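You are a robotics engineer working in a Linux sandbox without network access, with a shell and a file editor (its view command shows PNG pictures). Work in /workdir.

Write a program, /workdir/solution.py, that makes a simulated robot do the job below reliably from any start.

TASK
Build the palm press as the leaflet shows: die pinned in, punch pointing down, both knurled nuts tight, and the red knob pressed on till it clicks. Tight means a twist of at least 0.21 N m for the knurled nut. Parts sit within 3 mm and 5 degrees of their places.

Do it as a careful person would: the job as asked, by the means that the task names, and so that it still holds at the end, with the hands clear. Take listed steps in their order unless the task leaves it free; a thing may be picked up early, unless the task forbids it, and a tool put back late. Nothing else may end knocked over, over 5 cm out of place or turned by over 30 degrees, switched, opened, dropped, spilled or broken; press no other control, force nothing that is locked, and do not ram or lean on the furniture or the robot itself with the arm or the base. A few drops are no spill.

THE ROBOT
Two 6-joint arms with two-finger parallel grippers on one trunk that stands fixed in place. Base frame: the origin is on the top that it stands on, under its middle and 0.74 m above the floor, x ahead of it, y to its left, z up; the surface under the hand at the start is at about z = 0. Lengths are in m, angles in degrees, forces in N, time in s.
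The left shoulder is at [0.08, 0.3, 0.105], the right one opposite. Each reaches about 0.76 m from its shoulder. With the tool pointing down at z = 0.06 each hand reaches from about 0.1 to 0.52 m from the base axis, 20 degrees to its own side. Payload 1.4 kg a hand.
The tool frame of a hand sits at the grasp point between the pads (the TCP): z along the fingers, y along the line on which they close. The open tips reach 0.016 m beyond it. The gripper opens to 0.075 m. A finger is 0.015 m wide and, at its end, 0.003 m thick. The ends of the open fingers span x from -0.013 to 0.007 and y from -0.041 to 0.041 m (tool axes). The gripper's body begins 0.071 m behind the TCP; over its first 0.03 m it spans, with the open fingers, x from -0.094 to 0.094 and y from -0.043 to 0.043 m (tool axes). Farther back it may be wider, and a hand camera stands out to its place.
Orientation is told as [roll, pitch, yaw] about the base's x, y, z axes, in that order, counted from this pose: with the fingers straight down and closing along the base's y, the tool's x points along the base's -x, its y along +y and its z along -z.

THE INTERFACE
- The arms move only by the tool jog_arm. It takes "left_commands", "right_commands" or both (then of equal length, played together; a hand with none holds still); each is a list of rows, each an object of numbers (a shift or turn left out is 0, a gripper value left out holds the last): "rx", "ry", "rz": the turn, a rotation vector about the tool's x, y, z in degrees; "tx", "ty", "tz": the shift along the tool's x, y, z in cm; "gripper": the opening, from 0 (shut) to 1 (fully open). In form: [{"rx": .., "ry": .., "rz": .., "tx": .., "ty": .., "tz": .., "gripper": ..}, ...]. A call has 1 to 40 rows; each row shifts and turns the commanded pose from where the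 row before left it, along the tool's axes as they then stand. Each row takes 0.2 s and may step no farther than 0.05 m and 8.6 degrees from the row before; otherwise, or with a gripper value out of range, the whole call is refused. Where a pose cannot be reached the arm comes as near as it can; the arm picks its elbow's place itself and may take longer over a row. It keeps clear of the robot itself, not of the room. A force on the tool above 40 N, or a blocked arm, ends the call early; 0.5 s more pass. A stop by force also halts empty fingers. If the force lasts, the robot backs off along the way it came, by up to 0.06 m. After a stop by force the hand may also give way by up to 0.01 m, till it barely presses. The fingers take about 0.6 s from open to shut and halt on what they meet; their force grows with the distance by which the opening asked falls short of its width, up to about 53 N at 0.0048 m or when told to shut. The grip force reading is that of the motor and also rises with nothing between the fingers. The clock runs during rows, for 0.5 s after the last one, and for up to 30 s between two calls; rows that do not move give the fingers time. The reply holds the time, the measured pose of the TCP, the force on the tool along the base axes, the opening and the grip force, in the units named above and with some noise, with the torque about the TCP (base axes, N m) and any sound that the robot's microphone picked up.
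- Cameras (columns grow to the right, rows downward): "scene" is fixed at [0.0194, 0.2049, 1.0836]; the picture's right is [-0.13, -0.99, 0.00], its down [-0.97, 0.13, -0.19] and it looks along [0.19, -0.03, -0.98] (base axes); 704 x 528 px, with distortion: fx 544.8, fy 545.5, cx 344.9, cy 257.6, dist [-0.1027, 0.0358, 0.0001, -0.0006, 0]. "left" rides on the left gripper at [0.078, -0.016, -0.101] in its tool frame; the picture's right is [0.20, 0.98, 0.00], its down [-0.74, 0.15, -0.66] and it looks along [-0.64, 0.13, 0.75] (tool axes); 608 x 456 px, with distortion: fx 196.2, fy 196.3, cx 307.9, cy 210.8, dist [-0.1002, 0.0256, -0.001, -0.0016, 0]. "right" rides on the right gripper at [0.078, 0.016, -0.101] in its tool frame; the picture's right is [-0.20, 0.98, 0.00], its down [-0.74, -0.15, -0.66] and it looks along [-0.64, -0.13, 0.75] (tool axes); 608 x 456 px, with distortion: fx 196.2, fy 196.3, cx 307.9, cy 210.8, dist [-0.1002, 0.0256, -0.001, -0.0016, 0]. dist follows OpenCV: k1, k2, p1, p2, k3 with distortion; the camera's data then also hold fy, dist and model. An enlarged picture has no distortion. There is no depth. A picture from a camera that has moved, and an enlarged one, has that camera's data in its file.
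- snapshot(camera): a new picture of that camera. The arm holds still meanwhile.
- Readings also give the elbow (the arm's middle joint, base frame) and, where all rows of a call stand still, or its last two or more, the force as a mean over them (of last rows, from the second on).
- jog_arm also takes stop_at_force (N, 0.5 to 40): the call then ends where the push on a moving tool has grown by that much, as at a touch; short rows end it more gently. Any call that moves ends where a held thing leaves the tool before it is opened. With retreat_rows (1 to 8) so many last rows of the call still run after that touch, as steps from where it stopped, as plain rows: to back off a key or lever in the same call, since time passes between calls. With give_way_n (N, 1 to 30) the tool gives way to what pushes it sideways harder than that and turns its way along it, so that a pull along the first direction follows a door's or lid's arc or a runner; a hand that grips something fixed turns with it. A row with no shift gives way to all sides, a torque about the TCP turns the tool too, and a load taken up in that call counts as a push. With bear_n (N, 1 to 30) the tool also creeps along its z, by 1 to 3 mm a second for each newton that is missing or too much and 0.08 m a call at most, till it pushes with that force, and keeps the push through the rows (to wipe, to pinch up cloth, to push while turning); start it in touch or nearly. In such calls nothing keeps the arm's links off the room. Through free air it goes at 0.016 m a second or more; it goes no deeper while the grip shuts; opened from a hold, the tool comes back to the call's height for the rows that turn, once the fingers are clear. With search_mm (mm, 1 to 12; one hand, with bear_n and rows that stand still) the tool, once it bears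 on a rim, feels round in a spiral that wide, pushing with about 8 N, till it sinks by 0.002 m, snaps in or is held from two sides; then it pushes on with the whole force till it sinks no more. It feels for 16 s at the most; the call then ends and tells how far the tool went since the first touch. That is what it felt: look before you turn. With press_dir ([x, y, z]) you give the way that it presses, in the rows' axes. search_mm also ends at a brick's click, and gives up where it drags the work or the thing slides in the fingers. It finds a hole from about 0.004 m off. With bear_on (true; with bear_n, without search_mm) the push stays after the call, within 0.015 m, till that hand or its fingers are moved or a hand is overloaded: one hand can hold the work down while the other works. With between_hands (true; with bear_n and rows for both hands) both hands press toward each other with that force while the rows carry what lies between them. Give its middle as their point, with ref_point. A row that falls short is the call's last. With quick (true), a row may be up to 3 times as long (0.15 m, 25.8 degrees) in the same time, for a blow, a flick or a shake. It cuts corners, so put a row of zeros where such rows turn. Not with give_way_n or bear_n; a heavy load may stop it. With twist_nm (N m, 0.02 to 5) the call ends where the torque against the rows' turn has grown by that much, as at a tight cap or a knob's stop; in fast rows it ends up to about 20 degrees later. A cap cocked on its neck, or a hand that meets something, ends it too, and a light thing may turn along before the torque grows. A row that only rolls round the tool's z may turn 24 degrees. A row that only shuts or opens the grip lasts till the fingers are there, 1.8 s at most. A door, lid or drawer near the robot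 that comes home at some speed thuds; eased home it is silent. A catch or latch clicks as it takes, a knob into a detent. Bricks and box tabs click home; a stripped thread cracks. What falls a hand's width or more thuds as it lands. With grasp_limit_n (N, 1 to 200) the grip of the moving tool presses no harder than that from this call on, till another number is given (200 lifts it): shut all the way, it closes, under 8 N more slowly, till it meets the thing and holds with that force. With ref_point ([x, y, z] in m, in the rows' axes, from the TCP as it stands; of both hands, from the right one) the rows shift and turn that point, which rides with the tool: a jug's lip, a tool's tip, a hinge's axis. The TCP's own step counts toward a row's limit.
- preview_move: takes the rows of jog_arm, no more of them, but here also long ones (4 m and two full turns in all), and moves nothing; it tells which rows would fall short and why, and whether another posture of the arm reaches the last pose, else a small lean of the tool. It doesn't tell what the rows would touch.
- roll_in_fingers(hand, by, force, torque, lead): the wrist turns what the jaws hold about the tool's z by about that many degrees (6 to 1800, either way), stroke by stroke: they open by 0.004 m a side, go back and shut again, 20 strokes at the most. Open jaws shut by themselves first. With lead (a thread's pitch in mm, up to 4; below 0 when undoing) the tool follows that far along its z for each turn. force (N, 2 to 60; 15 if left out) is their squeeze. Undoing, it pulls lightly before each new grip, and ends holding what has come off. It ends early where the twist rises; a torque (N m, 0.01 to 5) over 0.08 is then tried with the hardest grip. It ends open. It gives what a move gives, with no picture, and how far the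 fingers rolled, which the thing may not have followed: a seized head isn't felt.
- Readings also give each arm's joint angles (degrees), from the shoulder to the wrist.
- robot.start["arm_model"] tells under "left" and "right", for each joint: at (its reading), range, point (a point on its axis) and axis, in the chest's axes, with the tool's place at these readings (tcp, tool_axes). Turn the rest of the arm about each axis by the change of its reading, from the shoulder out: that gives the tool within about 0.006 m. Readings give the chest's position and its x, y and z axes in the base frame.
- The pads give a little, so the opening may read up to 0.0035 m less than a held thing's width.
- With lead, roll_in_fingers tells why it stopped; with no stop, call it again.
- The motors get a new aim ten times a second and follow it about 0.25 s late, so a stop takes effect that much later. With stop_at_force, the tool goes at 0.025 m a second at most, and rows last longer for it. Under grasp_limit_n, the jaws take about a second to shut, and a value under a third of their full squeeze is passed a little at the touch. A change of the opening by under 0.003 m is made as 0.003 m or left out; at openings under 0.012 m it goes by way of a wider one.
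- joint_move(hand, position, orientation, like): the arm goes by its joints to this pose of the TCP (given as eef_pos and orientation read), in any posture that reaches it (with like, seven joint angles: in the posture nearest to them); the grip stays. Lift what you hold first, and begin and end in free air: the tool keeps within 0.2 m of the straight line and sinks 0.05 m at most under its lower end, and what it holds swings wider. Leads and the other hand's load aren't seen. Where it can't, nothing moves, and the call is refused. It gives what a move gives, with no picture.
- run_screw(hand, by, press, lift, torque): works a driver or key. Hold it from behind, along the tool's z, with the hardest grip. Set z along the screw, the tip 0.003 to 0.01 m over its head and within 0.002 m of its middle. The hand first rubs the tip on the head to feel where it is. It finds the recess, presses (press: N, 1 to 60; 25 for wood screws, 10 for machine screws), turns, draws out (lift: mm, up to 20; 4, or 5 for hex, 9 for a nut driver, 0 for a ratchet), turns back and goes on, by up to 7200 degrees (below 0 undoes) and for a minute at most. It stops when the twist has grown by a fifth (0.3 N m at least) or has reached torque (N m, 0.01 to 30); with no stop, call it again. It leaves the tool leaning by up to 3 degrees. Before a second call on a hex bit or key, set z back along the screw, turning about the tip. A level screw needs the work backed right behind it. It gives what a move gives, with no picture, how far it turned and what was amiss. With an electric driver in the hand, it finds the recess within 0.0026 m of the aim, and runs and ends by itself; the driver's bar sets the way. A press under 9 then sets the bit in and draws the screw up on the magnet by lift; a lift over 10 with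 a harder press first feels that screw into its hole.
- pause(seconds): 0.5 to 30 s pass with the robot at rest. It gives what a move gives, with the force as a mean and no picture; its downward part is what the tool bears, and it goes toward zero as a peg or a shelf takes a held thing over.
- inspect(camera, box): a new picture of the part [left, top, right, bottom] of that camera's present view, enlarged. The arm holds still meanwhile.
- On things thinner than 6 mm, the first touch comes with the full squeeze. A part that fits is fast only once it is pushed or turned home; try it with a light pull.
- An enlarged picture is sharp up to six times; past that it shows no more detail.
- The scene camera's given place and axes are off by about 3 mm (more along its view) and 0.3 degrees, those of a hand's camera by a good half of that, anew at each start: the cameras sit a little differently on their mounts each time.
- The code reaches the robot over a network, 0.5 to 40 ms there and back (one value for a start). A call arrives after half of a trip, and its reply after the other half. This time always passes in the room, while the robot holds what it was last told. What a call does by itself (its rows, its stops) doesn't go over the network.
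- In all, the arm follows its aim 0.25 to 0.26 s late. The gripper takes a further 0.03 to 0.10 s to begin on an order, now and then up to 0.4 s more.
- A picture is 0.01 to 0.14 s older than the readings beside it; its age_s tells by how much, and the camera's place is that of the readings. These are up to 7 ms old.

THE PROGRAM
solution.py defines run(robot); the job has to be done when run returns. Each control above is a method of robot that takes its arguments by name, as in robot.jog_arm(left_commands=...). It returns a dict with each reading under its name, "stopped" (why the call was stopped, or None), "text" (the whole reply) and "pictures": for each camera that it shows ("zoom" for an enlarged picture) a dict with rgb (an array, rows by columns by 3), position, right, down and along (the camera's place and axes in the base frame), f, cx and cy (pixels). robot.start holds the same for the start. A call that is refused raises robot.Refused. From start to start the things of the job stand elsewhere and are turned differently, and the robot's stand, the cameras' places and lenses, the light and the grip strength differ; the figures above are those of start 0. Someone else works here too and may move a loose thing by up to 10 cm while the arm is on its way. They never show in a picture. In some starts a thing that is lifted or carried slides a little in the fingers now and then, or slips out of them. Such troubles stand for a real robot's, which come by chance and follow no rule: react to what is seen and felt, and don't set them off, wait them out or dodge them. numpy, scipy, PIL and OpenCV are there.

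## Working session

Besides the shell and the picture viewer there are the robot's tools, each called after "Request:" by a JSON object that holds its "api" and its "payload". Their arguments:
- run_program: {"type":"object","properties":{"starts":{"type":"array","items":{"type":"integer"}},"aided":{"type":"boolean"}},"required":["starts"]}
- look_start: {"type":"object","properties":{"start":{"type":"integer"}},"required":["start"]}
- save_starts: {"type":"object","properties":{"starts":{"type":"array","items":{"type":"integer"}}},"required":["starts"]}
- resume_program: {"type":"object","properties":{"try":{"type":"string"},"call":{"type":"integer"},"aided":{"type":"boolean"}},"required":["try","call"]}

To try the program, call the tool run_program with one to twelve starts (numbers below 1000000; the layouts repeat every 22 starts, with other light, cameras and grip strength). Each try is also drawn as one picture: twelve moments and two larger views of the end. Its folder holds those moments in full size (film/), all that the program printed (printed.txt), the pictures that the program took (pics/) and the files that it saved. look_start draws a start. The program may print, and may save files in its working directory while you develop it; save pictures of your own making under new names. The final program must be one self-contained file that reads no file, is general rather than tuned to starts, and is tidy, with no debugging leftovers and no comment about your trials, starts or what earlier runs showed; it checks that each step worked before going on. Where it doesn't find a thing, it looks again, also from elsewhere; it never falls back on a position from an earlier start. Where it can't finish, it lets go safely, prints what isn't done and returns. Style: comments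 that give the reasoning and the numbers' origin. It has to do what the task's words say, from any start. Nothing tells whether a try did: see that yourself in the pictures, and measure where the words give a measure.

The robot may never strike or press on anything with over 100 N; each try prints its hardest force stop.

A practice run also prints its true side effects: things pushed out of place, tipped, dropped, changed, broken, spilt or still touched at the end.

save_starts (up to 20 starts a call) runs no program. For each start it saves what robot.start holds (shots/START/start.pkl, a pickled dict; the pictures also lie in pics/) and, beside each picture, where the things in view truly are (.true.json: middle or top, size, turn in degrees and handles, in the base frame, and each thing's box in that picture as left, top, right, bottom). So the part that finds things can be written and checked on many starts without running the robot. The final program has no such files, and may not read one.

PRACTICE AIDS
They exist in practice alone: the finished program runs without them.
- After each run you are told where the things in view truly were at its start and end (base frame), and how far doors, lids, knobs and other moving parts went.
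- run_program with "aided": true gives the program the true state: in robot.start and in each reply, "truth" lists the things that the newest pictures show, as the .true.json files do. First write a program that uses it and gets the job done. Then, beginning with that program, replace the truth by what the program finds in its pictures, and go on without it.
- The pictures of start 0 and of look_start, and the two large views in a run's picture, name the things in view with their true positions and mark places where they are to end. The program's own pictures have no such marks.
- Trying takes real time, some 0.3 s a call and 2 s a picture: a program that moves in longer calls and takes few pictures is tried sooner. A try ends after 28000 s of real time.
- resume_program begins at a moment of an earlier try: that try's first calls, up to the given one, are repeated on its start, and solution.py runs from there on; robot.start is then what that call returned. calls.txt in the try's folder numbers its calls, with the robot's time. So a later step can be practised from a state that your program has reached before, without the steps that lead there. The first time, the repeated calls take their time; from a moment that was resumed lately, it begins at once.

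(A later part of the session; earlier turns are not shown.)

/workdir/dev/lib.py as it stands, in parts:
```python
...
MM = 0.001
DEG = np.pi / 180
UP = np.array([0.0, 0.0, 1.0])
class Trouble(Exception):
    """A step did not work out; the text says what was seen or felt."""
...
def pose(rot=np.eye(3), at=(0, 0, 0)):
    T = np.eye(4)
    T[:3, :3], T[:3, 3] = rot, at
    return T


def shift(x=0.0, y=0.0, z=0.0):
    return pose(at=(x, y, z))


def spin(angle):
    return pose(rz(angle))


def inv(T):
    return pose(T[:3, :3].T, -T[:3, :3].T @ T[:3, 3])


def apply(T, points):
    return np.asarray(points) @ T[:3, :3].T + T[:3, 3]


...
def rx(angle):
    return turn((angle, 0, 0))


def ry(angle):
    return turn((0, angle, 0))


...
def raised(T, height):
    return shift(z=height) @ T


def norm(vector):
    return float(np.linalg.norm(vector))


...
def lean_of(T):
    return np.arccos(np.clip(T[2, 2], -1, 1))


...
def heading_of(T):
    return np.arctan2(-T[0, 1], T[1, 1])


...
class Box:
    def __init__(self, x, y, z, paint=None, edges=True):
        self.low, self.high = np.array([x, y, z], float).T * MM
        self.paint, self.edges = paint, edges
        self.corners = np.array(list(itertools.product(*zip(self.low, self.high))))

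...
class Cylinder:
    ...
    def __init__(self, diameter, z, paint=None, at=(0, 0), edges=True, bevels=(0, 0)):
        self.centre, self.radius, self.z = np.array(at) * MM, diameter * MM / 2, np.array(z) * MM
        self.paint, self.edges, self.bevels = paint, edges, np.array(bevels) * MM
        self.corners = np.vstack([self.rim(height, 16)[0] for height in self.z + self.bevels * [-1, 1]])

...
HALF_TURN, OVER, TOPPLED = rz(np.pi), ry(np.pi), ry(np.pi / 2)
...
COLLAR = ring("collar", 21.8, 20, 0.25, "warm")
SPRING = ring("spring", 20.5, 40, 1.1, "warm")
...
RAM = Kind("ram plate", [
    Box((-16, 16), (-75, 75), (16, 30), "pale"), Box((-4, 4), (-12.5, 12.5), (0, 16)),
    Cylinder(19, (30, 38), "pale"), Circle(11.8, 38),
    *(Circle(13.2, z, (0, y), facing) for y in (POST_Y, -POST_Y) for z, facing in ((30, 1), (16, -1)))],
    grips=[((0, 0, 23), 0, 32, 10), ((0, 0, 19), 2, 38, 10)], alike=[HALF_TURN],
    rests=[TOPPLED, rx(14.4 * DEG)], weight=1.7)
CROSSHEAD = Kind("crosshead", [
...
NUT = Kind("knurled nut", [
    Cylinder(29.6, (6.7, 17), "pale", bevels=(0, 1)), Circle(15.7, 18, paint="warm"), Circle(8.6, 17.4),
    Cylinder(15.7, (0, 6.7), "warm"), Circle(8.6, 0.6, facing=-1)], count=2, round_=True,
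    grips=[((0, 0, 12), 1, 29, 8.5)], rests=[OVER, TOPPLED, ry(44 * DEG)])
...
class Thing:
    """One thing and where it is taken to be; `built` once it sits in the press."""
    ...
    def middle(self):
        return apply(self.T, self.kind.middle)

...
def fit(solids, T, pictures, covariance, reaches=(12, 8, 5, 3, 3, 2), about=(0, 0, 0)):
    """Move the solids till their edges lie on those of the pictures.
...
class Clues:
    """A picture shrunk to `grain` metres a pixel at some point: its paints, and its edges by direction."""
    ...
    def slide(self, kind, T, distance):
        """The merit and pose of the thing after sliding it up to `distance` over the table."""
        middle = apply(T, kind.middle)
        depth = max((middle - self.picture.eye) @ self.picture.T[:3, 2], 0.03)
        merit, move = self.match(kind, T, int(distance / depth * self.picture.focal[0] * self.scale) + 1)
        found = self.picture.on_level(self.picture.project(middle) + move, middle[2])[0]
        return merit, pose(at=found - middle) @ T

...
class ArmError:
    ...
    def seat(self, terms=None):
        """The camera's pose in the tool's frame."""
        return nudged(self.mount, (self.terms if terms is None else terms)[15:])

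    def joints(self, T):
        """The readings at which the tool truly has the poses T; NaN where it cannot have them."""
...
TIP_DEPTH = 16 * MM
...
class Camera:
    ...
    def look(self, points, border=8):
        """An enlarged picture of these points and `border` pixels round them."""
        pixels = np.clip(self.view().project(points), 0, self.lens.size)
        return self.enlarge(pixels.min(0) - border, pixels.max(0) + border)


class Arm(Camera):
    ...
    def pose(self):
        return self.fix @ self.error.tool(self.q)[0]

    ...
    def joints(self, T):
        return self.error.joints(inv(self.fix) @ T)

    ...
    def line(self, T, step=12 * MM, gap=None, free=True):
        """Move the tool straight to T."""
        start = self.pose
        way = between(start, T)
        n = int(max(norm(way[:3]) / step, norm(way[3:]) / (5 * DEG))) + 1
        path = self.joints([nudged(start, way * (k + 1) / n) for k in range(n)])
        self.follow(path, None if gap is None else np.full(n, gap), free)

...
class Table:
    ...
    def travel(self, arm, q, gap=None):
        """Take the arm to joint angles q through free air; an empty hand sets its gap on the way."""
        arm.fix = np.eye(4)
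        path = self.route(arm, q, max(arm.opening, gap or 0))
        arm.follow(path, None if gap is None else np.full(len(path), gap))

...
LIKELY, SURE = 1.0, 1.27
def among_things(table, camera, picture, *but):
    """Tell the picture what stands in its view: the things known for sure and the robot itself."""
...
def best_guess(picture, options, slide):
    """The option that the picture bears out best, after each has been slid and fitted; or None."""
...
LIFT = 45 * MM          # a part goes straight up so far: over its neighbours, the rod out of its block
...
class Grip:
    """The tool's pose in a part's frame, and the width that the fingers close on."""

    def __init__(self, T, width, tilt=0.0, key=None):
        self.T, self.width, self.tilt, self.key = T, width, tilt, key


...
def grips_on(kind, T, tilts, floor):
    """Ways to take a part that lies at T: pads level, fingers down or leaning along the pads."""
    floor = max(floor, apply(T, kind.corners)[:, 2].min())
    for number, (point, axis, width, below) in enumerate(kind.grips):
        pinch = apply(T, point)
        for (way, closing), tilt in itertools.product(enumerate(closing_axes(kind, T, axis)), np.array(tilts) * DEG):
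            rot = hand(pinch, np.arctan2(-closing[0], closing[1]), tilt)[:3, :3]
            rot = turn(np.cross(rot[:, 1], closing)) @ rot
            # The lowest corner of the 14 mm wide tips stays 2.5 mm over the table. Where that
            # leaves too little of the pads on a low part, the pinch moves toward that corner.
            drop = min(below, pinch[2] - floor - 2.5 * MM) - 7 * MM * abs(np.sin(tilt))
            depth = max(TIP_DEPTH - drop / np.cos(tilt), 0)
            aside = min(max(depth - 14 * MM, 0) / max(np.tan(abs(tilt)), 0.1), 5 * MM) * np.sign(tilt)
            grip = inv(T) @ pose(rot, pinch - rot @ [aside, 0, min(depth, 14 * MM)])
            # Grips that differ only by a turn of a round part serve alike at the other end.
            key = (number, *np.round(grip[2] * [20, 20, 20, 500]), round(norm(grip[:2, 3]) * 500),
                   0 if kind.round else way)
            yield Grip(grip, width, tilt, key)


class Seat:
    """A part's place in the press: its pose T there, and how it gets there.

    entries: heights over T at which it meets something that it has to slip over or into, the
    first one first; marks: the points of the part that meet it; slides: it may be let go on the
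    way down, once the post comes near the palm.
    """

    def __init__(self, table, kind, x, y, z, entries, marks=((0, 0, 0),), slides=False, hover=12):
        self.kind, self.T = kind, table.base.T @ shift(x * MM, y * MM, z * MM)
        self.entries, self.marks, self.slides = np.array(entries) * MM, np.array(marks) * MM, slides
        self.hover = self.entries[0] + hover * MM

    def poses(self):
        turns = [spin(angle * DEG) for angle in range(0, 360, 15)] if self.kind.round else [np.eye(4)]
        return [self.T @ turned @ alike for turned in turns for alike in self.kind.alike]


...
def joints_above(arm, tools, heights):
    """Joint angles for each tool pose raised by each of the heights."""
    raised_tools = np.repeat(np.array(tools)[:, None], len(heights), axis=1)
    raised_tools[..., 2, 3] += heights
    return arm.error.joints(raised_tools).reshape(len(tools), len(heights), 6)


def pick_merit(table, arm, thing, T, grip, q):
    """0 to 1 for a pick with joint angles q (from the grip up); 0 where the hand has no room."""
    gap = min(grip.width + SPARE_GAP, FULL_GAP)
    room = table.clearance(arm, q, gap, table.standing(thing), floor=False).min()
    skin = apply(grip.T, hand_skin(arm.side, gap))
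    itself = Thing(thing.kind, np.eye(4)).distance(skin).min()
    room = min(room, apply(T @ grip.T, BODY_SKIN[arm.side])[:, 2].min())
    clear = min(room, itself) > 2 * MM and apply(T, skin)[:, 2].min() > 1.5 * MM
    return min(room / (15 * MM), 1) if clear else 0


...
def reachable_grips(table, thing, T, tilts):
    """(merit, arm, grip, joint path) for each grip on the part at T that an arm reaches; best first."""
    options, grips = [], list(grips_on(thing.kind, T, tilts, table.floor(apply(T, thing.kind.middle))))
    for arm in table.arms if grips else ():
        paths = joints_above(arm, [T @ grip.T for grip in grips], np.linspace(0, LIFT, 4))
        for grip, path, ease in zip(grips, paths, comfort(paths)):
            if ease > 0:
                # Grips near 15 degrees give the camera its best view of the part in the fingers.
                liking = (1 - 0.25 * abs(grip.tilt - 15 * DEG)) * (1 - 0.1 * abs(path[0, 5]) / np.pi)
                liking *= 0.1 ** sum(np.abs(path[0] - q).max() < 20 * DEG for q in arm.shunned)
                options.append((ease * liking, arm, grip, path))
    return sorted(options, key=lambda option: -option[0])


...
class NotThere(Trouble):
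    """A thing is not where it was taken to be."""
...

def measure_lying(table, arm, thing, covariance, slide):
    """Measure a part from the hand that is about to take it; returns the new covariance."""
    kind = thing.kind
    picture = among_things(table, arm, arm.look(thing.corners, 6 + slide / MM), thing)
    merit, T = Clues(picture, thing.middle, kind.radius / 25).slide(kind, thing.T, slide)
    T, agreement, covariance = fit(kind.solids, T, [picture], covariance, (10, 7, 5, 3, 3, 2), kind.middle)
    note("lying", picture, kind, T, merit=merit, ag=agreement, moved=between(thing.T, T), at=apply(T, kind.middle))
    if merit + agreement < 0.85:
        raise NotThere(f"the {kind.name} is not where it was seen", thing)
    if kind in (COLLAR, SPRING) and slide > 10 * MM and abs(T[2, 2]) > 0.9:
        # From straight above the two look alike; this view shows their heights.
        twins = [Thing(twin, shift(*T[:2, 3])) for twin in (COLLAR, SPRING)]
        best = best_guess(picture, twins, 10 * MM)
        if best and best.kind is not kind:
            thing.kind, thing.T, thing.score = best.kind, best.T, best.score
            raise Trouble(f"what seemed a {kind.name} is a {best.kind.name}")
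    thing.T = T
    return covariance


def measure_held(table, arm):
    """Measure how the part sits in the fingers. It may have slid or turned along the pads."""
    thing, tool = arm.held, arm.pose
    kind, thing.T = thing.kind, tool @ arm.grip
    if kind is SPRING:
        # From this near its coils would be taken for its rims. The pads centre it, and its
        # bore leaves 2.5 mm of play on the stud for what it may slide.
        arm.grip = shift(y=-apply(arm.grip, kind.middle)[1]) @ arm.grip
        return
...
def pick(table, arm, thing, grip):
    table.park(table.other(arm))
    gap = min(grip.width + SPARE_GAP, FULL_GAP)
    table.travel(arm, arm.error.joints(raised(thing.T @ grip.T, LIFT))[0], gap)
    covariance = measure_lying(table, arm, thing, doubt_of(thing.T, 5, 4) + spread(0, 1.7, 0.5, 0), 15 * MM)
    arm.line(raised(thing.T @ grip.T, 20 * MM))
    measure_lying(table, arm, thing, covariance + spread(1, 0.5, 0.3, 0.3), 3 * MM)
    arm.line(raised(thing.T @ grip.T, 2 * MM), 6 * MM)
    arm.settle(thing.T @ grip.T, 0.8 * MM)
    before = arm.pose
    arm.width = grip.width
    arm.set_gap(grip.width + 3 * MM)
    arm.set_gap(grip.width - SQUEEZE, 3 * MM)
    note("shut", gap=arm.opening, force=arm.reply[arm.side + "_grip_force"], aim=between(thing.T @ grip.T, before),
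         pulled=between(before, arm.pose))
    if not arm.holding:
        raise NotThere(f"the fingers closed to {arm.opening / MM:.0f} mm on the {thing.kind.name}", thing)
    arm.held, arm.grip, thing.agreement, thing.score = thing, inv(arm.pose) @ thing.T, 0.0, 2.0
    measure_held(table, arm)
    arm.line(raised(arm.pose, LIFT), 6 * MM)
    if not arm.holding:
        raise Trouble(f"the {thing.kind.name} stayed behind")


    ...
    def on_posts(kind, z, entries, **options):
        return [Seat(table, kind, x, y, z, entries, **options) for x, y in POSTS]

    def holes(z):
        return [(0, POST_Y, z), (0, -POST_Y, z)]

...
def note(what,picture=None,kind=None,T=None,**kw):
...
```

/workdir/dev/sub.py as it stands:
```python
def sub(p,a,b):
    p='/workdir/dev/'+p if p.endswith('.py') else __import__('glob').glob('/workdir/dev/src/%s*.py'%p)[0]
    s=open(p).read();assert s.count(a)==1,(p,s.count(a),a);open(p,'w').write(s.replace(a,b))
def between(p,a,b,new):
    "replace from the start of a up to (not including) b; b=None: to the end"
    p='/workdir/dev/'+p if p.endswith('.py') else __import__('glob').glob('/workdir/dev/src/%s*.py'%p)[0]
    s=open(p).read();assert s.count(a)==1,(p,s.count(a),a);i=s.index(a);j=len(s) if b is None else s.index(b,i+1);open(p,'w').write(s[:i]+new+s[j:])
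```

```bash
cd /workdir/dev; cat o_relay.py; cat aid.py; cat t_x.py; cat build.py; ls; ls ../runs | tail -30
```

```text
from lib import *
class N: n=0
NOTE['robot']=N()
import sys
run=sys.argv[1];kinds=sys.argv[2].split(',')
fs=sorted(int(f[:-4]) for f in os.listdir('/workdir/runs/%s/st'%run))
rng=np.random.default_rng(1)
for f in fs:
    tb,num=load_state(run,f);seat=seats_of(tb)[num];kind=seat.kind
    if num in(3,5,8,11) or not any(k in kind.name for k in kinds): continue
    for a in tb.arms: a.q=np.r_[-25*DEG,LIFTED,0];a.shunned=[]
    thing=[t for t in tb.best(kind) if not t.built][0]
    for r,rest in enumerate(kind.rests):
      for trial in range(int(sys.argv[3])):
        for _ in range(100):
            p=np.array([rng.uniform(.15,.42),rng.uniform(-.35,.35),.01])
            if nearest(p[None,None],tb.standing(thing)+FIXTURES,.2)[0]>kind.radius+.012: break
        thing.T=shift(*p[:2])@spin(rng.uniform(0,7))@rest;s='';t0=time.time()
        for k in range(5):
            c={};plan=plan_direct(tb,thing,thing.T,seat,c);rel=plan_relay(tb,thing,seat,c) if plan.merit<.12 else Plan()
            if plan.merit>.3*rel.merit: s+=' SEAT %.2f g%d t%d>%d rel%d'%(plan.merit,plan.grip.key[0],plan.grip.tilt/DEG,round(np.arccos(-(plan.goal@plan.grip.T)[2,2])/DEG),plan.release*1000);break
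            if not rel.merit: s+=' NONE';break
            g=rel.goal;up=g[2,:3]
            s+=' relay %.3f g%d t%d>%d lean%d drop%d;'%(rel.merit,rel.grip.key[0],rel.grip.tilt/DEG,round(tilt_of(g@rel.grip.T)/DEG),round(lean_of(g)/DEG),round(apply(g,kind.corners)[:,2].min()*1000))
            rs=[x[1] for x in ways_to_set_down(rel.arm,kind,g,rel.grip)];x=min(rs,key=lambda x:norm(x[2,:3]-up));thing.T=shift(*apply(g,kind.middle)[:2])@x
        print(kind.name,r,'lean',round(lean_of(rest)/DEG),p[:2],s,'%.0fs'%(time.time()-t0),flush=True)
# ---- development helpers
import pickle,time,json,os,sys,traceback
np.set_printoptions(precision=2,suppress=True,linewidth=220)
NAMES={'brass die':DIE,'red die pin':PIN,'brass collar':COLLAR,'yellow press spring':SPRING,'white spacer':SPACER,'ram plate':RAM,'green crosshead':CROSSHEAD,'knurled nut':NUT,'push rod':ROD,'red palm knob':KNOB,'pin block':BLOCK,'wooden rest':REST,'leaflet':LEAFLET,'press base':BASE}
def from_truth(t):
    k=NAMES.get(t['name'])
    if k is None:
        k=SPOOL if 'spool' in t['name'] else ROLL if 'roll' in t['name'] or 'webbing' in t['name'] else None
        if k is None: return None
    yaw=t['yaw']*DEG+(0 if k in(BLOCK,REST) else np.pi/2);c=np.array(t['centre'])
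    if k is LEAFLET: return Thing(k,shift(c[0],c[1])@spin(yaw)@shift(-.029)@k.rests[0])
    return Thing(k,pose(rz(yaw),c-rz(yaw)@k.middle))
def true_things(reply): return [x for x in map(from_truth,reply['truth']) if x]
def drawn(pic,items,scale=1):
    im=cv2.resize(pic.rgb[...,::-1],None,fx=scale,fy=scale,interpolation=cv2.INTER_CUBIC)
    for solids,T in items:
        for u in outline(solids,T,pic,3)[1]: cv2.circle(im,tuple(np.round(((u+.5)*scale-.5)*16).astype(int)),8,(255,0,255),-1,cv2.LINE_AA,4)
    return im
def mm(d): return np.r_[d[:3]*1000,d[3:]/DEG]
class Watchdog(BaseException): pass
class Rec:
    """records all calls (without pixels: those are in pics/)"""
    def __init__(s,robot,limit=900,calls=1500):
        import signal
        def ring(*a): raise Watchdog('WATCHDOG alarm')
        try: signal.signal(signal.SIGALRM,ring);signal.alarm(limit+60)
        except Exception as e: print('no alarm',e)
        s.t0=time.time();s.limit=limit;s.calls=calls
        s.robot=robot;s.start=robot.start;s.Refused=robot.Refused;s.f=open('rec.pkl','wb');s.n=0;s.dump('start',{},robot.start)
    def dump(s,name,kw,r):
        r=dict(r)
        if 'pictures' in r: r['pictures']={c:{k:v for k,v in p.items() if k!='rgb'} for c,p in r['pictures'].items()}
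        pickle.dump((s.n,name,kw,r),s.f);s.f.flush()
    def __getattr__(s,name):
        def call(**kw):
            if time.time()-s.t0>s.limit or s.n>s.calls: raise Watchdog('WATCHDOG %d calls %d s'%(s.n,time.time()-s.t0))
            s.n+=1;r=getattr(s.robot,name)(**kw);s.dump(name,kw,r);return r
        return call
def load_rec(folder):
    f=open(folder+'/rec.pkl','rb');out=[]
    while True:
        try: out.append(pickle.load(f))
        except EOFError: break
    files=sorted((x for x in os.listdir(folder+'/pics') if x.endswith('.png') and not x.startswith('000_')),key=lambda x:int(x.split('_')[0]));k=0
    for n,name,kw,r in out:
        for c,p in (r.get('pictures') or {}).items():
            if n==0: p['file']=f'{folder}/pics/000_{c}.png'
            elif k<len(files): p['file']=f'{folder}/pics/{files[k]}';k+=1
    return out
def with_pixels(folder,e):
    r=dict(e[3])
    if r.get('pictures'): r['pictures']={c:dict(p,rgb=cv2.imread(p['file'])[...,::-1].copy()) for c,p in r['pictures'].items()}
    return r
class Replay:
    class Refused(Exception): pass
    class End(BaseException): pass
    def __init__(s,folder,until=None):
        s.folder=folder;s.log=load_rec(folder);s.start=with_pixels(folder,s.log[0]);s.n=0;s.until=until
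    def __getattr__(s,name):
        def call(**kw):
            s.n+=1
            if s.n>=len(s.log) or s.n==s.until or s.log[s.n][1]!=name: raise Replay.End(s.n)
            return with_pixels(s.folder,s.log[s.n])
        return call

NOTE=dict(n=0,robot=None,save=True)
def note(what,picture=None,kind=None,T=None,**kw):
    def f(v):
        if isinstance(v,np.ndarray): return str(mm(v) if v.shape==(6,) else v*1000)
        if isinstance(v,(float,np.floating)): return '%.1fmm'%(v*1000) if abs(v)<.2 and v!=0 else '%.2f'%v
        return str(v)
    n=NOTE['robot'].n if NOTE['robot'] else 0
    if picture is not None and NOTE['save']:
        NOTE['n']+=1;os.makedirs('n',exist_ok=True);im=drawn(picture,[(kind.solids,T)] if kind else [])
        cv2.imwrite('n/%03d_%s.jpg'%(NOTE['n'],what),im[::-1,::-1] if picture.rgb.shape[1]<700 else im);what+='#%d'%NOTE['n']
    print(n,what,kind.name if kind else '',*(k+'='+f(v) for k,v in kw.items()),flush=True,file=NOTE.get('log') or sys.stdout)

class _P(pickle.Pickler):
    def persistent_id(s,o):
        if o is NOTE['robot']: return 'robot'
        if isinstance(o,(Kind,list)) and any(v is o for v in (HAND_BODY,*LOOSE,BASE,LEAFLET,ARM_FOOT,ARM_LINK,WHOLE_HAND)) or (isinstance(o,type) and o.__name__ in globals() and globals()[o.__name__] is o and o.__module__==Thing.__module__):
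            for k,v in globals().items():
                if v is o: return k
class _U(pickle.Unpickler):
    def persistent_load(s,k): return NOTE['robot'] if k=='robot' else globals()[k]
def save_state(*x):
    n=NOTE['robot'].n;os.makedirs('st',exist_ok=True)
    for a in x[0].arms+[x[0].scene]: a.lens.hiders=[];a.lens.smooth=None;a.lens.rgb=a.lens.rgb[:1]
    for a in x[0].arms: a.reply={k:v for k,v in a.reply.items() if k!='pictures'}
    _P(open('st/%d.pkl'%n,'wb')).dump(x);note('state',x=x[1:])
def load_state(run,n):
    NOTE['robot'].n=n
    return _U(open('/workdir/runs/%s/st/%d.pkl'%(run,n),'rb')).load()

def keep_view(what,pic,kind,T):
    "saves a picture with its camera for fitting sizes later"
    os.makedirs('v',exist_ok=True);NOTE['v']=NOTE.get('v',0)+1
    d=dict(rgb=pic.rgb,right=pic.T[:3,0],down=pic.T[:3,1],along=pic.T[:3,2],position=pic.eye,f=pic.focal[0],fy=pic.focal[1],cx=pic.centre[0],cy=pic.centre[1])
    arm=NOTE['arm']
    pickle.dump(dict(what=what,pic=d,grey=pic.grey,kind=kind.name,T=T,tool=arm.pose,opening=arm.opening),open('v/%03d_%s_%s.pkl'%(NOTE['v'],what,kind.name.replace(' ','')),'wb'))
def load_views(pattern):
    import glob;out=[]
    for f in sorted(glob.glob(pattern)):
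        v=pickle.load(open(f,'rb'));p=v['pic']=Picture(v['pic']);p.grey=v['grey'];v['file']=f
        p.hiders=[(HAND_BODY,v['tool'])]+[(pieces,v['tool']@shift(y=sign*(v['opening']/2-MM))) for sign,pieces in FINGERS.items()];out.append(v)
    return out

def keep_patch(pic,paint,patch):
    "saves a picture with pose and hiders for tuning the search offline"
    if not NOTE.get('keep'): return
    os.makedirs('v',exist_ok=True);NOTE['v']=NOTE.get('v',0)+1
    import copy;p=copy.copy(pic);p.smooth=None
    if paint is not None and pic.dist.any(): p=None
    _P(open('v/%03d.pkl'%NOTE['v'],'wb')).dump((p,paint,patch))
def keep_held(pic,arm,T):
    if not NOTE.get('keep'): return
    os.makedirs('h',exist_ok=True);import copy;p=copy.copy(pic);p.smooth=None;p.rgb=None
    _P(open('h/%d.pkl'%NOTE['robot'].n,'wb')).dump((p,arm.held.kind,arm.held.T,T,arm.pose))
def load_patch(f):
    p,paint,patch=_U(open(f,'rb')).load()
    if p is not None: p.smooth=cv2.GaussianBlur(p.rgb.astype(np.float32),(0,0),1.0)
    return p,paint,patch
def layout(k):
    "true things of a layout from the saved starts"
    import glob;out={}
    for f in glob.glob('/workdir/shots/%d/pics/*.true.json'%(k%22)):
        for t in json.load(open(f))['things']: out[t['name'],*np.round(t['centre'],2)]=t
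    return list(out.values())
def compare(things,truth):
    left=list(things);bad=[];errs=[]
    for t in truth:
        x=from_truth(t);c=np.array(t['centre'])
        m=min((y for y in left if y.kind is x.kind),key=lambda y:norm(y.middle-c),default=None)
        if m is None or norm(m.middle-c)>(.05 if x.kind is LEAFLET else .02): bad.append('MISS %s %s'%(t['name'],c))
        else: left.remove(m);errs.append('%s %.0f/%.2f'%(x.kind.name[:6],norm(m.middle-c)*1000,m.score))
    print(*errs,sep=', ');print(*bad,*('EXTRA %s %s %.2f'%(y.kind.name,y.middle,y.score) for y in left),sep='; ')
_run=run
def run(robot):
    robot=NOTE['robot']=Rec(robot,limit=2400,calls=1800);NOTE['keep']=True;NOTE['log']=open('log.txt','w');t0=time.process_time()
    try: _run(robot)
    except (Exception,Watchdog) as e: print('CRASH',repr(e),traceback.format_exc()[-700:])
    print('cpu',round(time.process_time()-t0),'real',round(time.time()-robot.t0))
import glob,sys
src=''.join(open(f).read() for f in sorted(glob.glob('/workdir/dev/src/*.py')))
aid=open('/workdir/dev/aid.py').read()
open('/workdir/dev/lib.py','w').write(src+'\n\n'+aid)
if len(sys.argv)>1:
    extra='' if sys.argv[1]=='final' else '\n\n'+aid+'\n\n'+open(sys.argv[1]).read()
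    open('/workdir/solution.py','w').write(src.rstrip('\n')+'\n'+extra)
__pycache__
aid.py
base.py
build.py
cal1.pkl
cal1.py
cal2.pkl
cal2.py
cal3.py
cal4.py
cal5.py
cal6.py
cal7.py
cal8.py
cmp.py
dims.py
dims2.py
e1.py
e2.py
fd.py
fd2.py
grip.py
kin.py
kin0.py
lay.py
lay2.py
lib.py
meas.py
mont.py
o_a.py
o_b.py
o_coil.py
o_coil2.py
o_coil3.py
o_id.py
o_nut.py
o_plan.py
o_relay.py
plot.py
room.py
src
src_029
stiff.py
stiff2.py
stops.py
sub.py
t_cal.py
t_common.py
t_seq.py
t_settle.py
t_views.py
t_x.py
vis.py
vv.py
x0.pkl
014_start0
015_start0
016_start15
016_start2
016_start6
017_start0
018_start0
019_start0
020_start0
021_start0
022_start0
023_start0
024_start0
025_start0
026_start30
026_start32
026_start35
027_start30
027_start32
027_start35
028_start45
028_start47
028_start54
028_start57
028_start58
028_start61
029_start44
029_start45
029_start46
029_start47
```

```bash
cd /workdir/dev; cat o_id.py; cat sub.py; ls ../runs/028_start57 ../runs/028_start57/st; grep -n "ram" ../runs/028_start57/log.txt | head -20; grep -n "ram" ../runs/028_start58/log.txt | head
```

```text
from lib import *
import glob,cProfile,pstats
class N: n=0
NOTE['robot']=N();NOTE['save']=False
t0=time.time();print('import ok')
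def go():
  for f in sorted(glob.glob('/workdir/runs/027_start32/v/*.pkl'))[3:32]:
    p,paint,patch=load_patch(f)
    if paint is None: wide=p;continue
    if p is None or 'wide' not in dir(): continue
    class C:
        def look(s,pts): return p
    class Tb:
        arms=[]
        def standing(s,*a): return []
    identify(Tb(),C(),wide,paint,patch,LOOSE)
cProfile.run('go()','/tmp/prof');pstats.Stats('/tmp/prof').sort_stats('cumtime').print_stats(14)
def sub(p,a,b):
    p='/workdir/dev/'+p if p.endswith('.py') else __import__('glob').glob('/workdir/dev/src/%s*.py'%p)[0]
    s=open(p).read();assert s.count(a)==1,(p,s.count(a),a);open(p,'w').write(s.replace(a,b))
def between(p,a,b,new):
    "replace from the start of a up to (not including) b; b=None: to the end"
    p='/workdir/dev/'+p if p.endswith('.py') else __import__('glob').glob('/workdir/dev/src/%s*.py'%p)[0]
    s=open(p).read();assert s.count(a)==1,(p,s.count(a),a);i=s.index(a);j=len(s) if b is None else s.index(b,i+1);open(p,'w').write(s[:i]+new+s[j:])
../runs/028_start57:
calls.txt
film
film.png
log.txt
n
pics
printed.txt
rec.pkl
solution.py
st
v

../runs/028_start57/st:
184.pkl
57:64 lookout  side=right q=[66.  8. 70. 84. 90. 99.] gain=165 of=489 lack=['die pin', 'spring', 'ram plate', 'spacer', 'knurled nut', 'push rod', 'pin block']
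88:84 lookout  side=right q=[-14. -26. 106.  84.  90. 103.] gain=131 of=371 lack=['spring', 'ram plate', 'spacer', 'knurled nut', 'push rod']
93:91 lookout  side=left q=[-22.  11.  68.  84.  90.  46.] gain=90 of=288 lack=['spring', 'ram plate', 'spacer', 'knurled nut', 'push rod']
108:102 lookout  side=right q=[-28. -26. 103.  84.  90.  44.] gain=77 of=206 lack=['spring', 'ram plate', 'spacer', 'push rod']
109:106 guess#103 ram plate n=15 best=[(0.71, 'ram plate'), (0.63, 'ram plate')] at=[ 314.15 -377.93   19.  ]
110:106 guess#104 ram plate n=60 best=[(0.83, 'ram plate'), (0.72, 'ram plate')] at=[ 305.39 -394.04   16.  ]
125:113 lookout  side=left q=[  56.    7.   68.   84.   90. -102.] gain=58 of=153 lack=['spring', 'ram plate', 'spacer', 'push rod']
131:118 lookout  side=left q=[ -92.  -27.  109.   84.   90. -101.] gain=33 of=111 lack=['spring', 'ram plate', 'spacer', 'push rod']
132:121 guess#124 ram plate n=15 best=[(0.63, 'ram plate'), (0.56, 'ram plate')] at=[409.41 110.23  19.  ]
133:121 guess#125 ram plate n=68 best=[(1.29, 'ram plate'), (1.27, 'ram plate')] at=[414.06 102.72  16.  ]
145:128 lookout  side=left q=[-12. -23. 104.  84.  90.   3.] gain=24 of=86 lack=['spring', 'ram plate', 'spacer', 'push rod']
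147:132 guess#138 ram plate n=60 best=[(0.5, 'ram plate')] at=[ 173.56 -559.26   16.  ]
149:133 guess#140 knurled nut n=78 best=[(0.69, 'knurled nut'), (0.65, 'knurled nut'), (0.42, 'ram plate')] at=[ -26.06 -415.48   16.  ]
162:139 lookout  side=right q=[-63.  11.  69.  84.  90.  99.] gain=18 of=70 lack=['spring', 'ram plate', 'spacer', 'push rod']
164:142 guess#154 ram plate n=60 best=[(0.15, 'ram plate')] at=[  78.85 -420.13   16.  ]
166:143 guess#156 ram plate n=60 best=[(0.61, 'ram plate'), (0.51, 'ram plate')] at=[ 184.69 -430.2    16.  ]
175:148 lookout  side=right q=[-77. -28. 108.  84.  90. 102.] gain=26 of=76 lack=['spring', 'ram plate', 'spacer', 'push rod']
176:151 guess#165 ram plate n=8 best=[(0.65, 'ram plate'), (0.59, 'ram plate'), (0.47, 'knurled nut')] at=[396.92 113.19  19.  ]
177:151 guess#166 ram plate n=92 best=[(1.21, 'ram plate'), (1.09, 'ram plate'), (0.68, 'spacer')] at=[400.72 124.64  16.  ]
197:162 lookout  side=right q=[ 18. -26. 105.  84.  90.  51.] gain=24 of=66 lack=['spring', 'ram plate', 'spacer']
33:54 guess#31 ram plate n=15 best=[(0.82, 'ram plate'), (0.62, 'ram plate')] at=[532.59 -89.96  19.  ]
34:54 guess#32 ram plate n=50 best=[(0.9, 'ram plate'), (0.87, 'ram plate')] at=[539.41 -95.55  16.  ]
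35:55 guess#33 ram plate n=15 best=[(0.56, 'ram plate'), (0.48, 'ram plate')] at=[539.25 195.51  19.  ]
36:55 guess#34 ram plate n=60 best=[(0.59, 'ram plate'), (0.57, 'ram plate')] at=[546.31 199.74  16.  ]
37:56 guess#35 ram plate n=17 best=[(0.88, 'ram plate'), (0.68, 'ram plate'), (0.6, 'knurled nut')] at=[353.89 301.21  19.  ]
38:56 guess#36 ram plate n=74 best=[(1.33, 'ram plate'), (1.3, 'ram plate'), (0.77, 'spacer')] at=[354.56 309.08  16.  ]
59:68 lookout  side=right q=[66.  8. 70. 84. 90. 99.] gain=166 of=491 lack=['die', 'collar', 'ram plate', 'spacer', 'push rod', 'pin block']
64:73 guess#61 ram plate n=15 best=[(0.72, 'ram plate'), (0.55, 'ram plate')] at=[515.92 207.79  19.  ]
65:73 guess#62 ram plate n=60 best=[(0.67, 'ram plate'), (0.31, 'ram plate')] at=[521.82 217.47  16.  ]
66:74 guess#63 ram plate n=17 best=[(0.65, 'ram plate'), (0.57, 'knurled nut'), (0.52, 'ram plate')] at=[355.1  299.34  19.  ]
```

```bash
cd /workdir/dev; cat src/10_geometry.py src/30_pictures.py
```

```text
import functools
import itertools
import re

import cv2
import numpy as np
from scipy.ndimage import percentile_filter
from scipy.optimize import least_squares
from scipy.spatial import ConvexHull
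from scipy.spatial.transform import Rotation

MM = 0.001
DEG = np.pi / 180
UP = np.array([0.0, 0.0, 1.0])


class Trouble(Exception):
    """A step did not work out; the text says what was seen or felt."""


# ---------------------------------------------------------------- rigid poses

def pose(rot=np.eye(3), at=(0, 0, 0)):
    T = np.eye(4)
    T[:3, :3], T[:3, 3] = rot, at
    return T


def shift(x=0.0, y=0.0, z=0.0):
    return pose(at=(x, y, z))


def spin(angle):
    return pose(rz(angle))


def inv(T):
    return pose(T[:3, :3].T, -T[:3, :3].T @ T[:3, 3])


def apply(T, points):
    return np.asarray(points) @ T[:3, :3].T + T[:3, 3]


def turn(vector):
    return cv2.Rodrigues(np.array(vector, float))[0]


def turn_of(rot):
    return Rotation.from_matrix(rot).as_rotvec()


def rx(angle):
    return turn((angle, 0, 0))


def ry(angle):
    return turn((0, angle, 0))


def rz(angle):
    return turn((0, 0, angle))


def tipping(direction):
    """The least turn that takes the z axis to this direction."""
    return Rotation.align_vectors([direction], [UP])[0].as_matrix()


def nudged(T, step):
    """T shifted by step[:3] and turned about its own origin by step[3:], both in world axes."""
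    return pose(turn(step[3:]) @ T[:3, :3], T[:3, 3] + step[:3])


def between(A, B):
    """The step that nudges A into B."""
    return np.r_[B[:3, 3] - A[:3, 3], turn_of(B[:3, :3] @ A[:3, :3].T)]


def raised(T, height):
    return shift(z=height) @ T


def norm(vector):
    return float(np.linalg.norm(vector))


def wrap(angle):
    return (angle + np.pi) % (2 * np.pi) - np.pi


def yaw_of(T):
    return np.arctan2(T[1, 0] - T[0, 1], T[0, 0] + T[1, 1])


def lean_of(T):
    return np.arccos(np.clip(T[2, 2], -1, 1))


FINGERS_DOWN = np.diag([-1.0, 1.0, -1.0])


def hand(at, heading, tilt):
    """A tool pose: its camera faces `heading`, and the fingers lean that way by `tilt`."""
    return pose(rz(heading) @ ry(-tilt) @ FINGERS_DOWN, at)


def heading_of(T):
    return np.arctan2(-T[0, 1], T[1, 1])


def tilt_of(T):
    return np.arctan2(-T[2, 0], -T[2, 2])



# ---------------------------------------------------------------- measuring in pictures

class Picture:
    """A picture, its lens, and the camera's pose T (x to the right, y down, z along the view)."""

    def __init__(self, data):
        self.rgb = data["rgb"]
        self.size = np.array(self.rgb.shape[1::-1])
        u, _, v = np.linalg.svd(np.array([data["right"], data["down"], data["along"]]).T)
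        self.T = self.read = pose(u @ v, data["position"])
        self.focal = np.array([data["f"], data.get("fy", data["f"])])
        self.centre = np.array([data["cx"], data["cy"]])
        self.dist = np.array(data["dist"][:4]) if "dist" in data else np.zeros(4)
        self.smooth = cv2.GaussianBlur(self.rgb.astype(np.float32), (0, 0), 1.0)
        self.hiders = []    # (solids, pose) of whatever is known to stand in the view

    @property
    def eye(self):
        return self.T[:3, 3]

    def project(self, points):
        local = apply(inv(self.T), points)
        x, y = (local[..., k] / np.maximum(local[..., 2], 1e-3) for k in (0, 1))
        k1, k2, p1, p2 = self.dist
        r2 = np.minimum(x * x + y * y, 9.0)
        k = 1 + k1 * r2 + k2 * r2 * r2
        return np.stack([x * k + 2 * p1 * x * y + p2 * (r2 + 2 * x * x),
                         y * k + p1 * (r2 + 2 * y * y) + 2 * p2 * x * y], -1) * self.focal + self.centre

    def rays(self, pixels):
        flat = (np.reshape(pixels, (-1, 1, 2)) - self.centre) / self.focal
        flat = cv2.undistortPoints(flat, np.eye(3), self.dist)[:, 0]
        return np.c_[flat, np.ones(len(flat))] @ self.T[:3, :3].T

    def on_level(self, pixels, z):
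        """Where the pixels' rays meet the level z; far away if they never do."""
        rays = self.rays(pixels)
        return self.eye + rays * (z - self.eye[2]) / np.minimum(rays[:, 2:], -1e-3)

    def shows(self, points, border=3):
        """Which points lie inside the frame and behind nothing known."""
        pixels = self.project(points)
        shown = ((pixels > border) & (pixels < self.size - 1 - border)).all(1)
        shown &= (points - self.eye) @ self.T[:3, 2] > 0.01
        for solids, T in self.hiders:
            shown &= ~hidden(solids, T, self.eye, points)
        return shown


@functools.cache
def ball_round(*solids):
    """The middle of a ball that holds the solids, and its radius squared."""
    corners = np.vstack([solid.corners for solid in solids])
    return corners.mean(0), 1.05 * ((corners - corners.mean(0)) ** 2).sum(1).max()


def hidden(solids, T, eye, points):
    # Only rays that pass through the ball round the solids need a closer test.
    middle, square = ball_round(*solids)
    way, rays = apply(T, middle) - eye, points - eye
    hid = (rays @ way) ** 2 > (way @ way - square) * np.einsum("ij,ij->i", rays, rays)
    if hid.any():
        back = inv(T)
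        eye, points = apply(back, eye), apply(back, points[hid])
        hid[hid] = np.any([solid.hides(eye, points) for solid in solids], axis=0)
    return hid


def outline(solids, T, picture, spacing=4):
    """Points every few pixels along the edges in view, their pixels and their normals there."""
    eye = apply(inv(T), picture.eye)
    drawn = [solid.outline(eye, spacing * norm(eye - solid.corners.mean(0)) / picture.focal[0])
             for solid in solids if solid.edges]
    points = apply(T, np.vstack([p for p, _ in drawn]))
    along = np.vstack([t for _, t in drawn]) @ T[:3, :3].T
    shown = picture.shows(points) & ~hidden(solids, T, picture.eye, points)
    points, along = points[shown], along[shown]
    pixels = picture.project(points)
    run = picture.project(points + 0.1 * MM * along) - pixels
    run /= np.linalg.norm(run, axis=1, keepdims=True) + 1e-12
    return points, pixels, np.c_[-run[:, 1], run[:, 0]]


def find_edges(picture, pixels, normals, reach):
    """Along each normal: how far off the likeliest change of colour lies, and how sharp it is."""
    steps = np.arange(-reach - 1, reach + 1.01, 0.5)
    across = (pixels[:, None] + steps[:, None] * normals[:, None]).astype(np.float32)
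    aside = (normals[:, None, ::-1] * [1, -1]).astype(np.float32)
    colour = sum(cv2.remap(picture.smooth, across + np.float32(k) * aside, None, cv2.INTER_CUBIC,
                           borderMode=cv2.BORDER_REPLICATE) for k in (-1.5, 0, 1.5)) / 3
    slope, steps = np.linalg.norm(colour[:, 2:] - colour[:, :-2], axis=2), steps[1:-1]
    before, here, after = slope[:, :-2], slope[:, 1:-1], slope[:, 2:]
    nearness = np.exp(-0.5 * (steps[1:-1] / (0.7 * reach)) ** 2)
    merit = np.where((here >= before) & (here > after), np.sqrt(here) * nearness, 0)
    best = np.arange(len(merit)), merit.argmax(1)
    a, b, c = before[best], here[best], after[best]
    offset = steps[1:-1][best[1]] + 0.25 * (a - c) / np.minimum(a - 2 * b + c, -1e-6)
    return offset, np.where(merit[best] > 0, b, 0)


def spread(across, up, lean, yaw):
    """The covariance of a pose from its deviations in mm and degrees."""
    return np.diag(np.r_[np.array([across, across, up]) * MM, np.array([lean, lean, yaw]) * DEG] ** 2)


def fit(solids, T, pictures, covariance, reaches=(12, 8, 5, 3, 3, 2), about=(0, 0, 0)):
    """Move the solids till their edges lie on those of the pictures.

    The search narrows through `reaches` (pixels), and the pose is held to T by `covariance`,
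    which counts from the point `about` of the solids' frame. Returns the pose, the share of
    edge points that agree within a pixel, and the new covariance.
    """
    start, prior, agreement = T @ pose(at=about), np.linalg.inv(covariance), 0.0
    now, information = start, prior
    for reach in reaches:
        rows, offsets, sharpness = [], [], []
        for picture in pictures:
            points, pixels, normals = outline(solids, now @ pose(at=-np.array(about)), picture)
            if len(points):
                pull = np.stack([((picture.project(points + 1e-5 * axis) - pixels) * normals).sum(1)
                                 for axis in np.eye(3)], axis=1) / 1e-5
                rows.append(np.c_[pull, np.cross(points - now[:3, 3], pull)])
                offset, sharp = find_edges(picture, pixels, normals, reach)
                offsets.append(offset)
                sharpness.append(sharp)
        if sum(map(len, rows)) < 10:
            return T, 0.0, covariance
        J, offset, sharp = np.vstack(rows), np.concatenate(offsets), np.concatenate(sharpness)
        step, gone = np.zeros(6), between(start, now)
        for scale in np.array([0.6, 0.4, 0.25, 0.25]) * reach:
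            # Faint and stray edges count less. Neighbouring points err alike, so each one is
            # taken as good to 2 pixels only.
            weight = np.clip((sharp - 1.5) / 5, 0, 1) / (1 + ((offset - J @ step) / scale) ** 2) ** 2 / 4
            information = (J.T * weight) @ J + prior
            step = np.linalg.solve(information, (J.T * weight) @ offset - prior @ gone)
        now = nudged(now, step)
        agreement = np.mean((np.abs(offset - J @ step) < 1) & (sharp > 3))
    return now @ pose(at=-np.array(about)), agreement, np.linalg.inv(information)
```

```bash
cd /workdir/dev; cat > e3.py <<'EOF'
from sub import *
sub('25','''    grips=[((0, 0, 23), 0, 32, 10), ((0, 0, 19), 2, 38, 10)], alike=[HALF_TURN],
    rests=[TOPPLED, rx(14.4 * DEG)], weight=1.7)''','''    grips=[((0, 0, 23), 0, 32, 10), ((0, 0, 19), 2, 38, 10), ((0, 0, 6), 1, 25, 7), ((0, 0, 31.2), 1, 19, 0)],
    alike=[HALF_TURN], rests=[TOPPLED, rx(14.4 * DEG), OVER, ry(53 * DEG), ry(129 * DEG)], weight=1.7)
BY_SOCKET = 3       # the one grip of the ram plate that turns it upright from its side''')
sub('70','''    def __init__(self, T, width, tilt=0.0, key=None):
        self.T, self.width, self.tilt, self.key = T, width, tilt, key
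''','''    def __init__(self, T, width, tilt=0.0, key=None, slant=(0, 0, 0)):
        self.T, self.width, self.tilt, self.key, self.slant = T, width, tilt, key, slant

    def over(self, T, height):
        """The tool's pose on its way down to the part at T; `slant` is that way's in the part's frame."""
        return pose(at=height * (UP + T[:3, :3] @ self.slant)) @ T @ self.T
''')
between('70','''            # The lowest corner of the 14 mm wide tips''','''

class Seat''','''            by_socket = kind is RAM and number == BY_SOCKET
            if by_socket:
                # The socket is only 8 mm long, so the tips' leading corner goes right up to the plate.
                if rot[:, 2] @ T[:3, 2] > -0.6 or T[2, 2] > 0.9:
                    continue
                pad = np.array([-7 * MM * np.sign(rot[:, 0] @ T[:3, 2]), 0, TIP_DEPTH])
            else:
                # The lowest corner of the 14 mm wide tips stays 2.5 mm over the table. Where that
                # leaves too little of the pads on a low part, the pinch moves toward that corner.
                drop = min(below, pinch[2] - floor - 2.5 * MM) - 7 * MM * abs(np.sin(tilt))
                depth = max(TIP_DEPTH - drop / np.cos(tilt), 0)
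                aside = min(max(depth - 14 * MM, 0) / max(np.tan(abs(tilt)), 0.1), 5 * MM) * np.sign(tilt)
                pad = np.array([aside, 0, min(depth, 14 * MM)])
            grip = inv(T) @ pose(rot, pinch - rot @ pad)
            # Grips that differ only by a turn of a round part serve alike at the other end.
            key = (number, *np.round(grip[2] * [20, 20, 20, 500]), round(norm(grip[:2, 3]) * 500),
                   0 if kind.round else way)
            yield Grip(grip, width, tilt, key, 0.5 * UP * by_socket)
''')
sub('70','''    clear = min(room, itself) > 2 * MM and apply''','''    clear = room > 2 * MM and itself > 1 * MM and apply''')
sub('70','''    table.travel(arm, arm.error.joints(raised(thing.T @ grip.T, LIFT))[0], gap)''','''    table.travel(arm, arm.error.joints(grip.over(thing.T, LIFT))[0], gap)''')
sub('70','''    arm.line(raised(thing.T @ grip.T, 20 * MM))''','''    arm.line(grip.over(thing.T, 20 * MM))''')
sub('70','''    arm.line(raised(thing.T @ grip.T, 2 * MM), 6 * MM)''','''    arm.line(grip.over(thing.T, 2 * MM), 6 * MM)''')
sub('70','''        paths = joints_above(arm, [T @ grip.T for grip in grips], np.linspace(0, LIFT, 4))
''','''        paths = arm.error.joints([grip.over(T, height) for grip in grips
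                                  for height in np.linspace(0, LIFT, 4)]).reshape(-1, 4, 6)
''')
between('70','''def measure_lying''','''def measure_held''','''def lookalikes(thing):
    """What a thing seen from afar may turn out to be, itself included."""
    if thing.kind in (COLLAR, SPRING) and abs(thing.T[2, 2]) > 0.9:
        # From straight above the two look alike; a view from close by shows their heights.
        return [Thing(twin, shift(*thing.T[:2, 3])) for twin in (COLLAR, SPRING)]
    if thing.kind is RAM and lean_of(thing.T) > 5 * DEG:
        # The plate shows from afar, but hardly on which side its dark punch is.
        along = shift(*thing.middle[:2]) @ spin(heading_of(thing.T))
        return [Thing(RAM, along @ spin(yaw) @ rest) for rest in RAM.rests for yaw in (0, np.pi)]
    return []


def measure_lying(table, arm, thing, covariance, slide):
    """Measure a part from the hand that is about to take it; returns the new covariance."""
    kind = thing.kind
    picture = among_things(table, arm, arm.look(thing.corners, 6 + slide / MM), thing)
    merit, T = Clues(picture, thing.middle, kind.radius / 25).slide(kind, thing.T, slide)
    T, agreement, covariance = fit(kind.solids, T, [picture], covariance, (10, 7, 5, 3, 3, 2), kind.middle)
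    note("lying", picture, kind, T, merit=merit, ag=agreement, moved=between(thing.T, T), at=apply(T, kind.middle))
    if slide > 10 * MM:
        best = best_guess(picture, lookalikes(Thing(kind, T)), 10 * MM, 12)
        if best and best.score > LIKELY and (best.kind is not kind or kind is RAM and min(
                norm((best.T @ alike - T)[2, :3]) for alike in kind.alike) > 0.2):
            thing.kind, thing.T, thing.score = best.kind, best.T, best.score
            raise Mistaken(f"what seemed a {kind.name} is a {best.kind.name} that leans {lean_of(best.T) / DEG:.0f} degrees")
    if merit + agreement < 0.85:
        raise NotThere(f"the {kind.name} is not where it was seen", thing)
    thing.T = T
    return covariance


''')
EOF
grep -n "heading_of\|tilt_of\|def wrap\|wrap(" src/*.py | cut -c1-140
```

```text
src/10_geometry.py:88:def wrap(angle):
src/10_geometry.py:108:def heading_of(T):
src/10_geometry.py:112:def tilt_of(T):
src/90_job.py:62:        for p, t in [(plan, thing)] + ([(relay, other)] if relay.merit else []): note("=====plan" if p is plan else "=====r
```

```bash
cd /workdir/dev; python3 - <<'EOF'
s=open('e3.py').read()
i=s.index("between('70','''def measure_lying'''")
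s=s[:i]+r'''
between('70',"def measure_lying","def measure_held",'''+"'''"+'''def lookalikes(kind, T):
    """What a part seen from afar may turn out to be, itself included."""
    if kind in (COLLAR, SPRING) and abs(T[2, 2]) > 0.9:
        # From straight above the two look alike; a view from close by shows their heights.
        return [Thing(twin, shift(*T[:2, 3])) for twin in (COLLAR, SPRING)]
    if kind is RAM and lean_of(T) > 5 * DEG:
        # The plate shows from afar, but hardly on which side its dark punch is.
        along = shift(*apply(T, kind.middle)[:2]) @ spin(heading_of(T))
        return [Thing(RAM, T), *(Thing(RAM, along @ spin(yaw) @ rest) for rest in RAM.rests for yaw in (0, np.pi))]
    return []


def measure_lying(table, arm, thing, covariance, slide):
    """Measure a part from the hand that is about to take it; returns the new covariance."""
    kind = thing.kind
    picture = among_things(table, arm, arm.look(thing.corners, 6 + slide / MM), thing)
    merit, T = Clues(picture, thing.middle, kind.radius / 25).slide(kind, thing.T, slide)
    T, agreement, covariance = fit(kind.solids, T, [picture], covariance, (10, 7, 5, 3, 3, 2), kind.middle)
    note("lying", picture, kind, T, merit=merit, ag=agreement, moved=between(thing.T, T), at=apply(T, kind.middle))
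    best = best_guess(picture, lookalikes(kind, T), 10 * MM, 13) if slide > 10 * MM else None
    if best and best.score > LIKELY and (best.kind is not kind or kind is RAM and best.T[:3, 2] @ T[:3, 2] < 0.98):
        thing.kind, thing.T, thing.score = best.kind, best.T, best.score
        raise Trouble(f"from close by it is a {best.kind.name} that leans {lean_of(best.T) / DEG:.0f} degrees")
    if merit + agreement < 0.85:
        raise NotThere(f"the {kind.name} is not where it was seen", thing)
    thing.T = T
    return covariance


'''+"'''"+''')
sub('55',"def best_guess(picture, options, slide):","def best_guess(picture, options, slide, tries=2):")
sub('55',"if result[2] is kind][:2]:","if result[2] is kind][:tries]:")
sub('55',"if other == tipped], slide)","if other == tipped], slide, 2 + 2 * tipped)")
sub('70',"""    way down, once the post comes near the palm.
    \\"\\"\\"

    def __init__(self, table, kind, x, y, z, entries, marks=((0, 0, 0),), slides=False, hover=12):""","""    way down, once the post comes near the palm; flat: 0 to 1, the merit left to a hand that leans
    over 50 degrees there, which is low for parts that are better stood up on the table first.
    \\"\\"\\"

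    def __init__(self, table, kind, x, y, z, entries, marks=((0, 0, 0),), slides=False, hover=12, flat=0.1):""")
sub('70',"        self.hover = self.entries[0] + hover * MM","        self.hover, self.flat = self.entries[0] + hover * MM, flat")
sub('70',"""    best = 0, None, None
    for k in np.argsort(-merits)[:8]:""","""    merits *= np.interp([np.arccos(-(T @ grip.T)[2, 2] * 0.999) / DEG for T in poses], (42, 50), (1, seat.flat))
    best = 0, None, None
    for k in np.argsort(-merits)[:8]:""")
sub('90',"[17, 11.4], hover=75)","[17, 11.4], hover=75, flat=0.7)")
sub('90',"[64, 43], holes(16))","[64, 43], holes(16), flat=0.7)")
sub('90',"on_posts(NUT, 140, [8])","on_posts(NUT, 140, [8], flat=0.03)")
sub('90',"98, [42, 8])","98, [42, 8], flat=0.7)")
'''
open('e3.py','w').write(s)
EOF
python3 e3.py && python3 build.py t_x.py && OMP_NUM_THREADS=1 timeout 550 python3 o_relay.py 029_start46 ram 3
```

```text
ram plate 0 lean 0 [0.19 0.33]  SEAT 0.81 g0 t10>10 rel0 0s
ram plate 0 lean 0 [ 0.4  -0.32]  SEAT 0.70 g0 t29>30 rel0 0s
ram plate 0 lean 0 [ 0.38 -0.15]  SEAT 0.71 g0 t29>30 rel0 0s
ram plate 1 lean 90 [0.2  0.35]  SEAT 0.46 g3 t-37>53 rel0 0s
ram plate 1 lean 90 [ 0.34 -0.26]  SEAT 0.18 g3 t40>50 rel0 0s
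ram plate 1 lean 90 [0.19 0.33]  relay 0.835 g1 t10>10 lean90 drop0; SEAT 0.44 g3 t-37>53 rel0 1s
ram plate 2 lean 14 [0.2  0.34]  relay 0.885 g0 t-10>-24 lean0 drop0; SEAT 0.82 g0 t10>10 rel0 1s
ram plate 2 lean 14 [ 0.39 -0.34]  SEAT 0.74 g0 t10>24 rel0 0s
ram plate 2 lean 14 [ 0.36 -0.17]  SEAT 0.72 g0 t10>24 rel0 0s
ram plate 3 lean 180 [ 0.34 -0.24]  relay 0.057 g2 t47>-35 lean98 drop0; SEAT 0.45 g3 t-37>53 rel0 2s
ram plate 3 lean 180 [ 0.37 -0.31]  relay 0.561 g2 t54>-36 lean90 drop0; SEAT 0.38 g3 t-37>53 rel0 2s
ram plate 3 lean 180 [0.17 0.3 ]  relay 0.070 g2 t-44>46 lean90 drop0; SEAT 0.34 g3 t-37>53 rel0 2s
ram plate 4 lean 53 [0.17 0.33]  NONE 0s
ram plate 4 lean 53 [0.19 0.34]  SEAT 0.73 g3 t-20>33 rel0 0s
ram plate 4 lean 53 [ 0.37 -0.16]  SEAT 0.62 g3 t20>33 rel0 0s
ram plate 5 lean 129 [ 0.37 -0.23]  relay 0.764 g2 t20>-19 lean90 drop0; SEAT 0.41 g3 t47>43 rel0 1s
ram plate 5 lean 129 [0.18 0.33]  relay 0.841 g2 t10>-29 lean90 drop0; SEAT 0.45 g3 t-37>53 rel0 1s
ram plate 5 lean 129 [0.21 0.34]  relay 0.829 g2 t10>-29 lean90 drop0; SEAT 0.44 g3 t-37>53 rel0 1s
```

```bash
cd /workdir/dev; sed -i 's/limit=2400,calls=1800/limit=5000,calls=2000/' t_x.py; python3 build.py t_x.py; python3 -c "import lib"
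```

```text
(no output)
```

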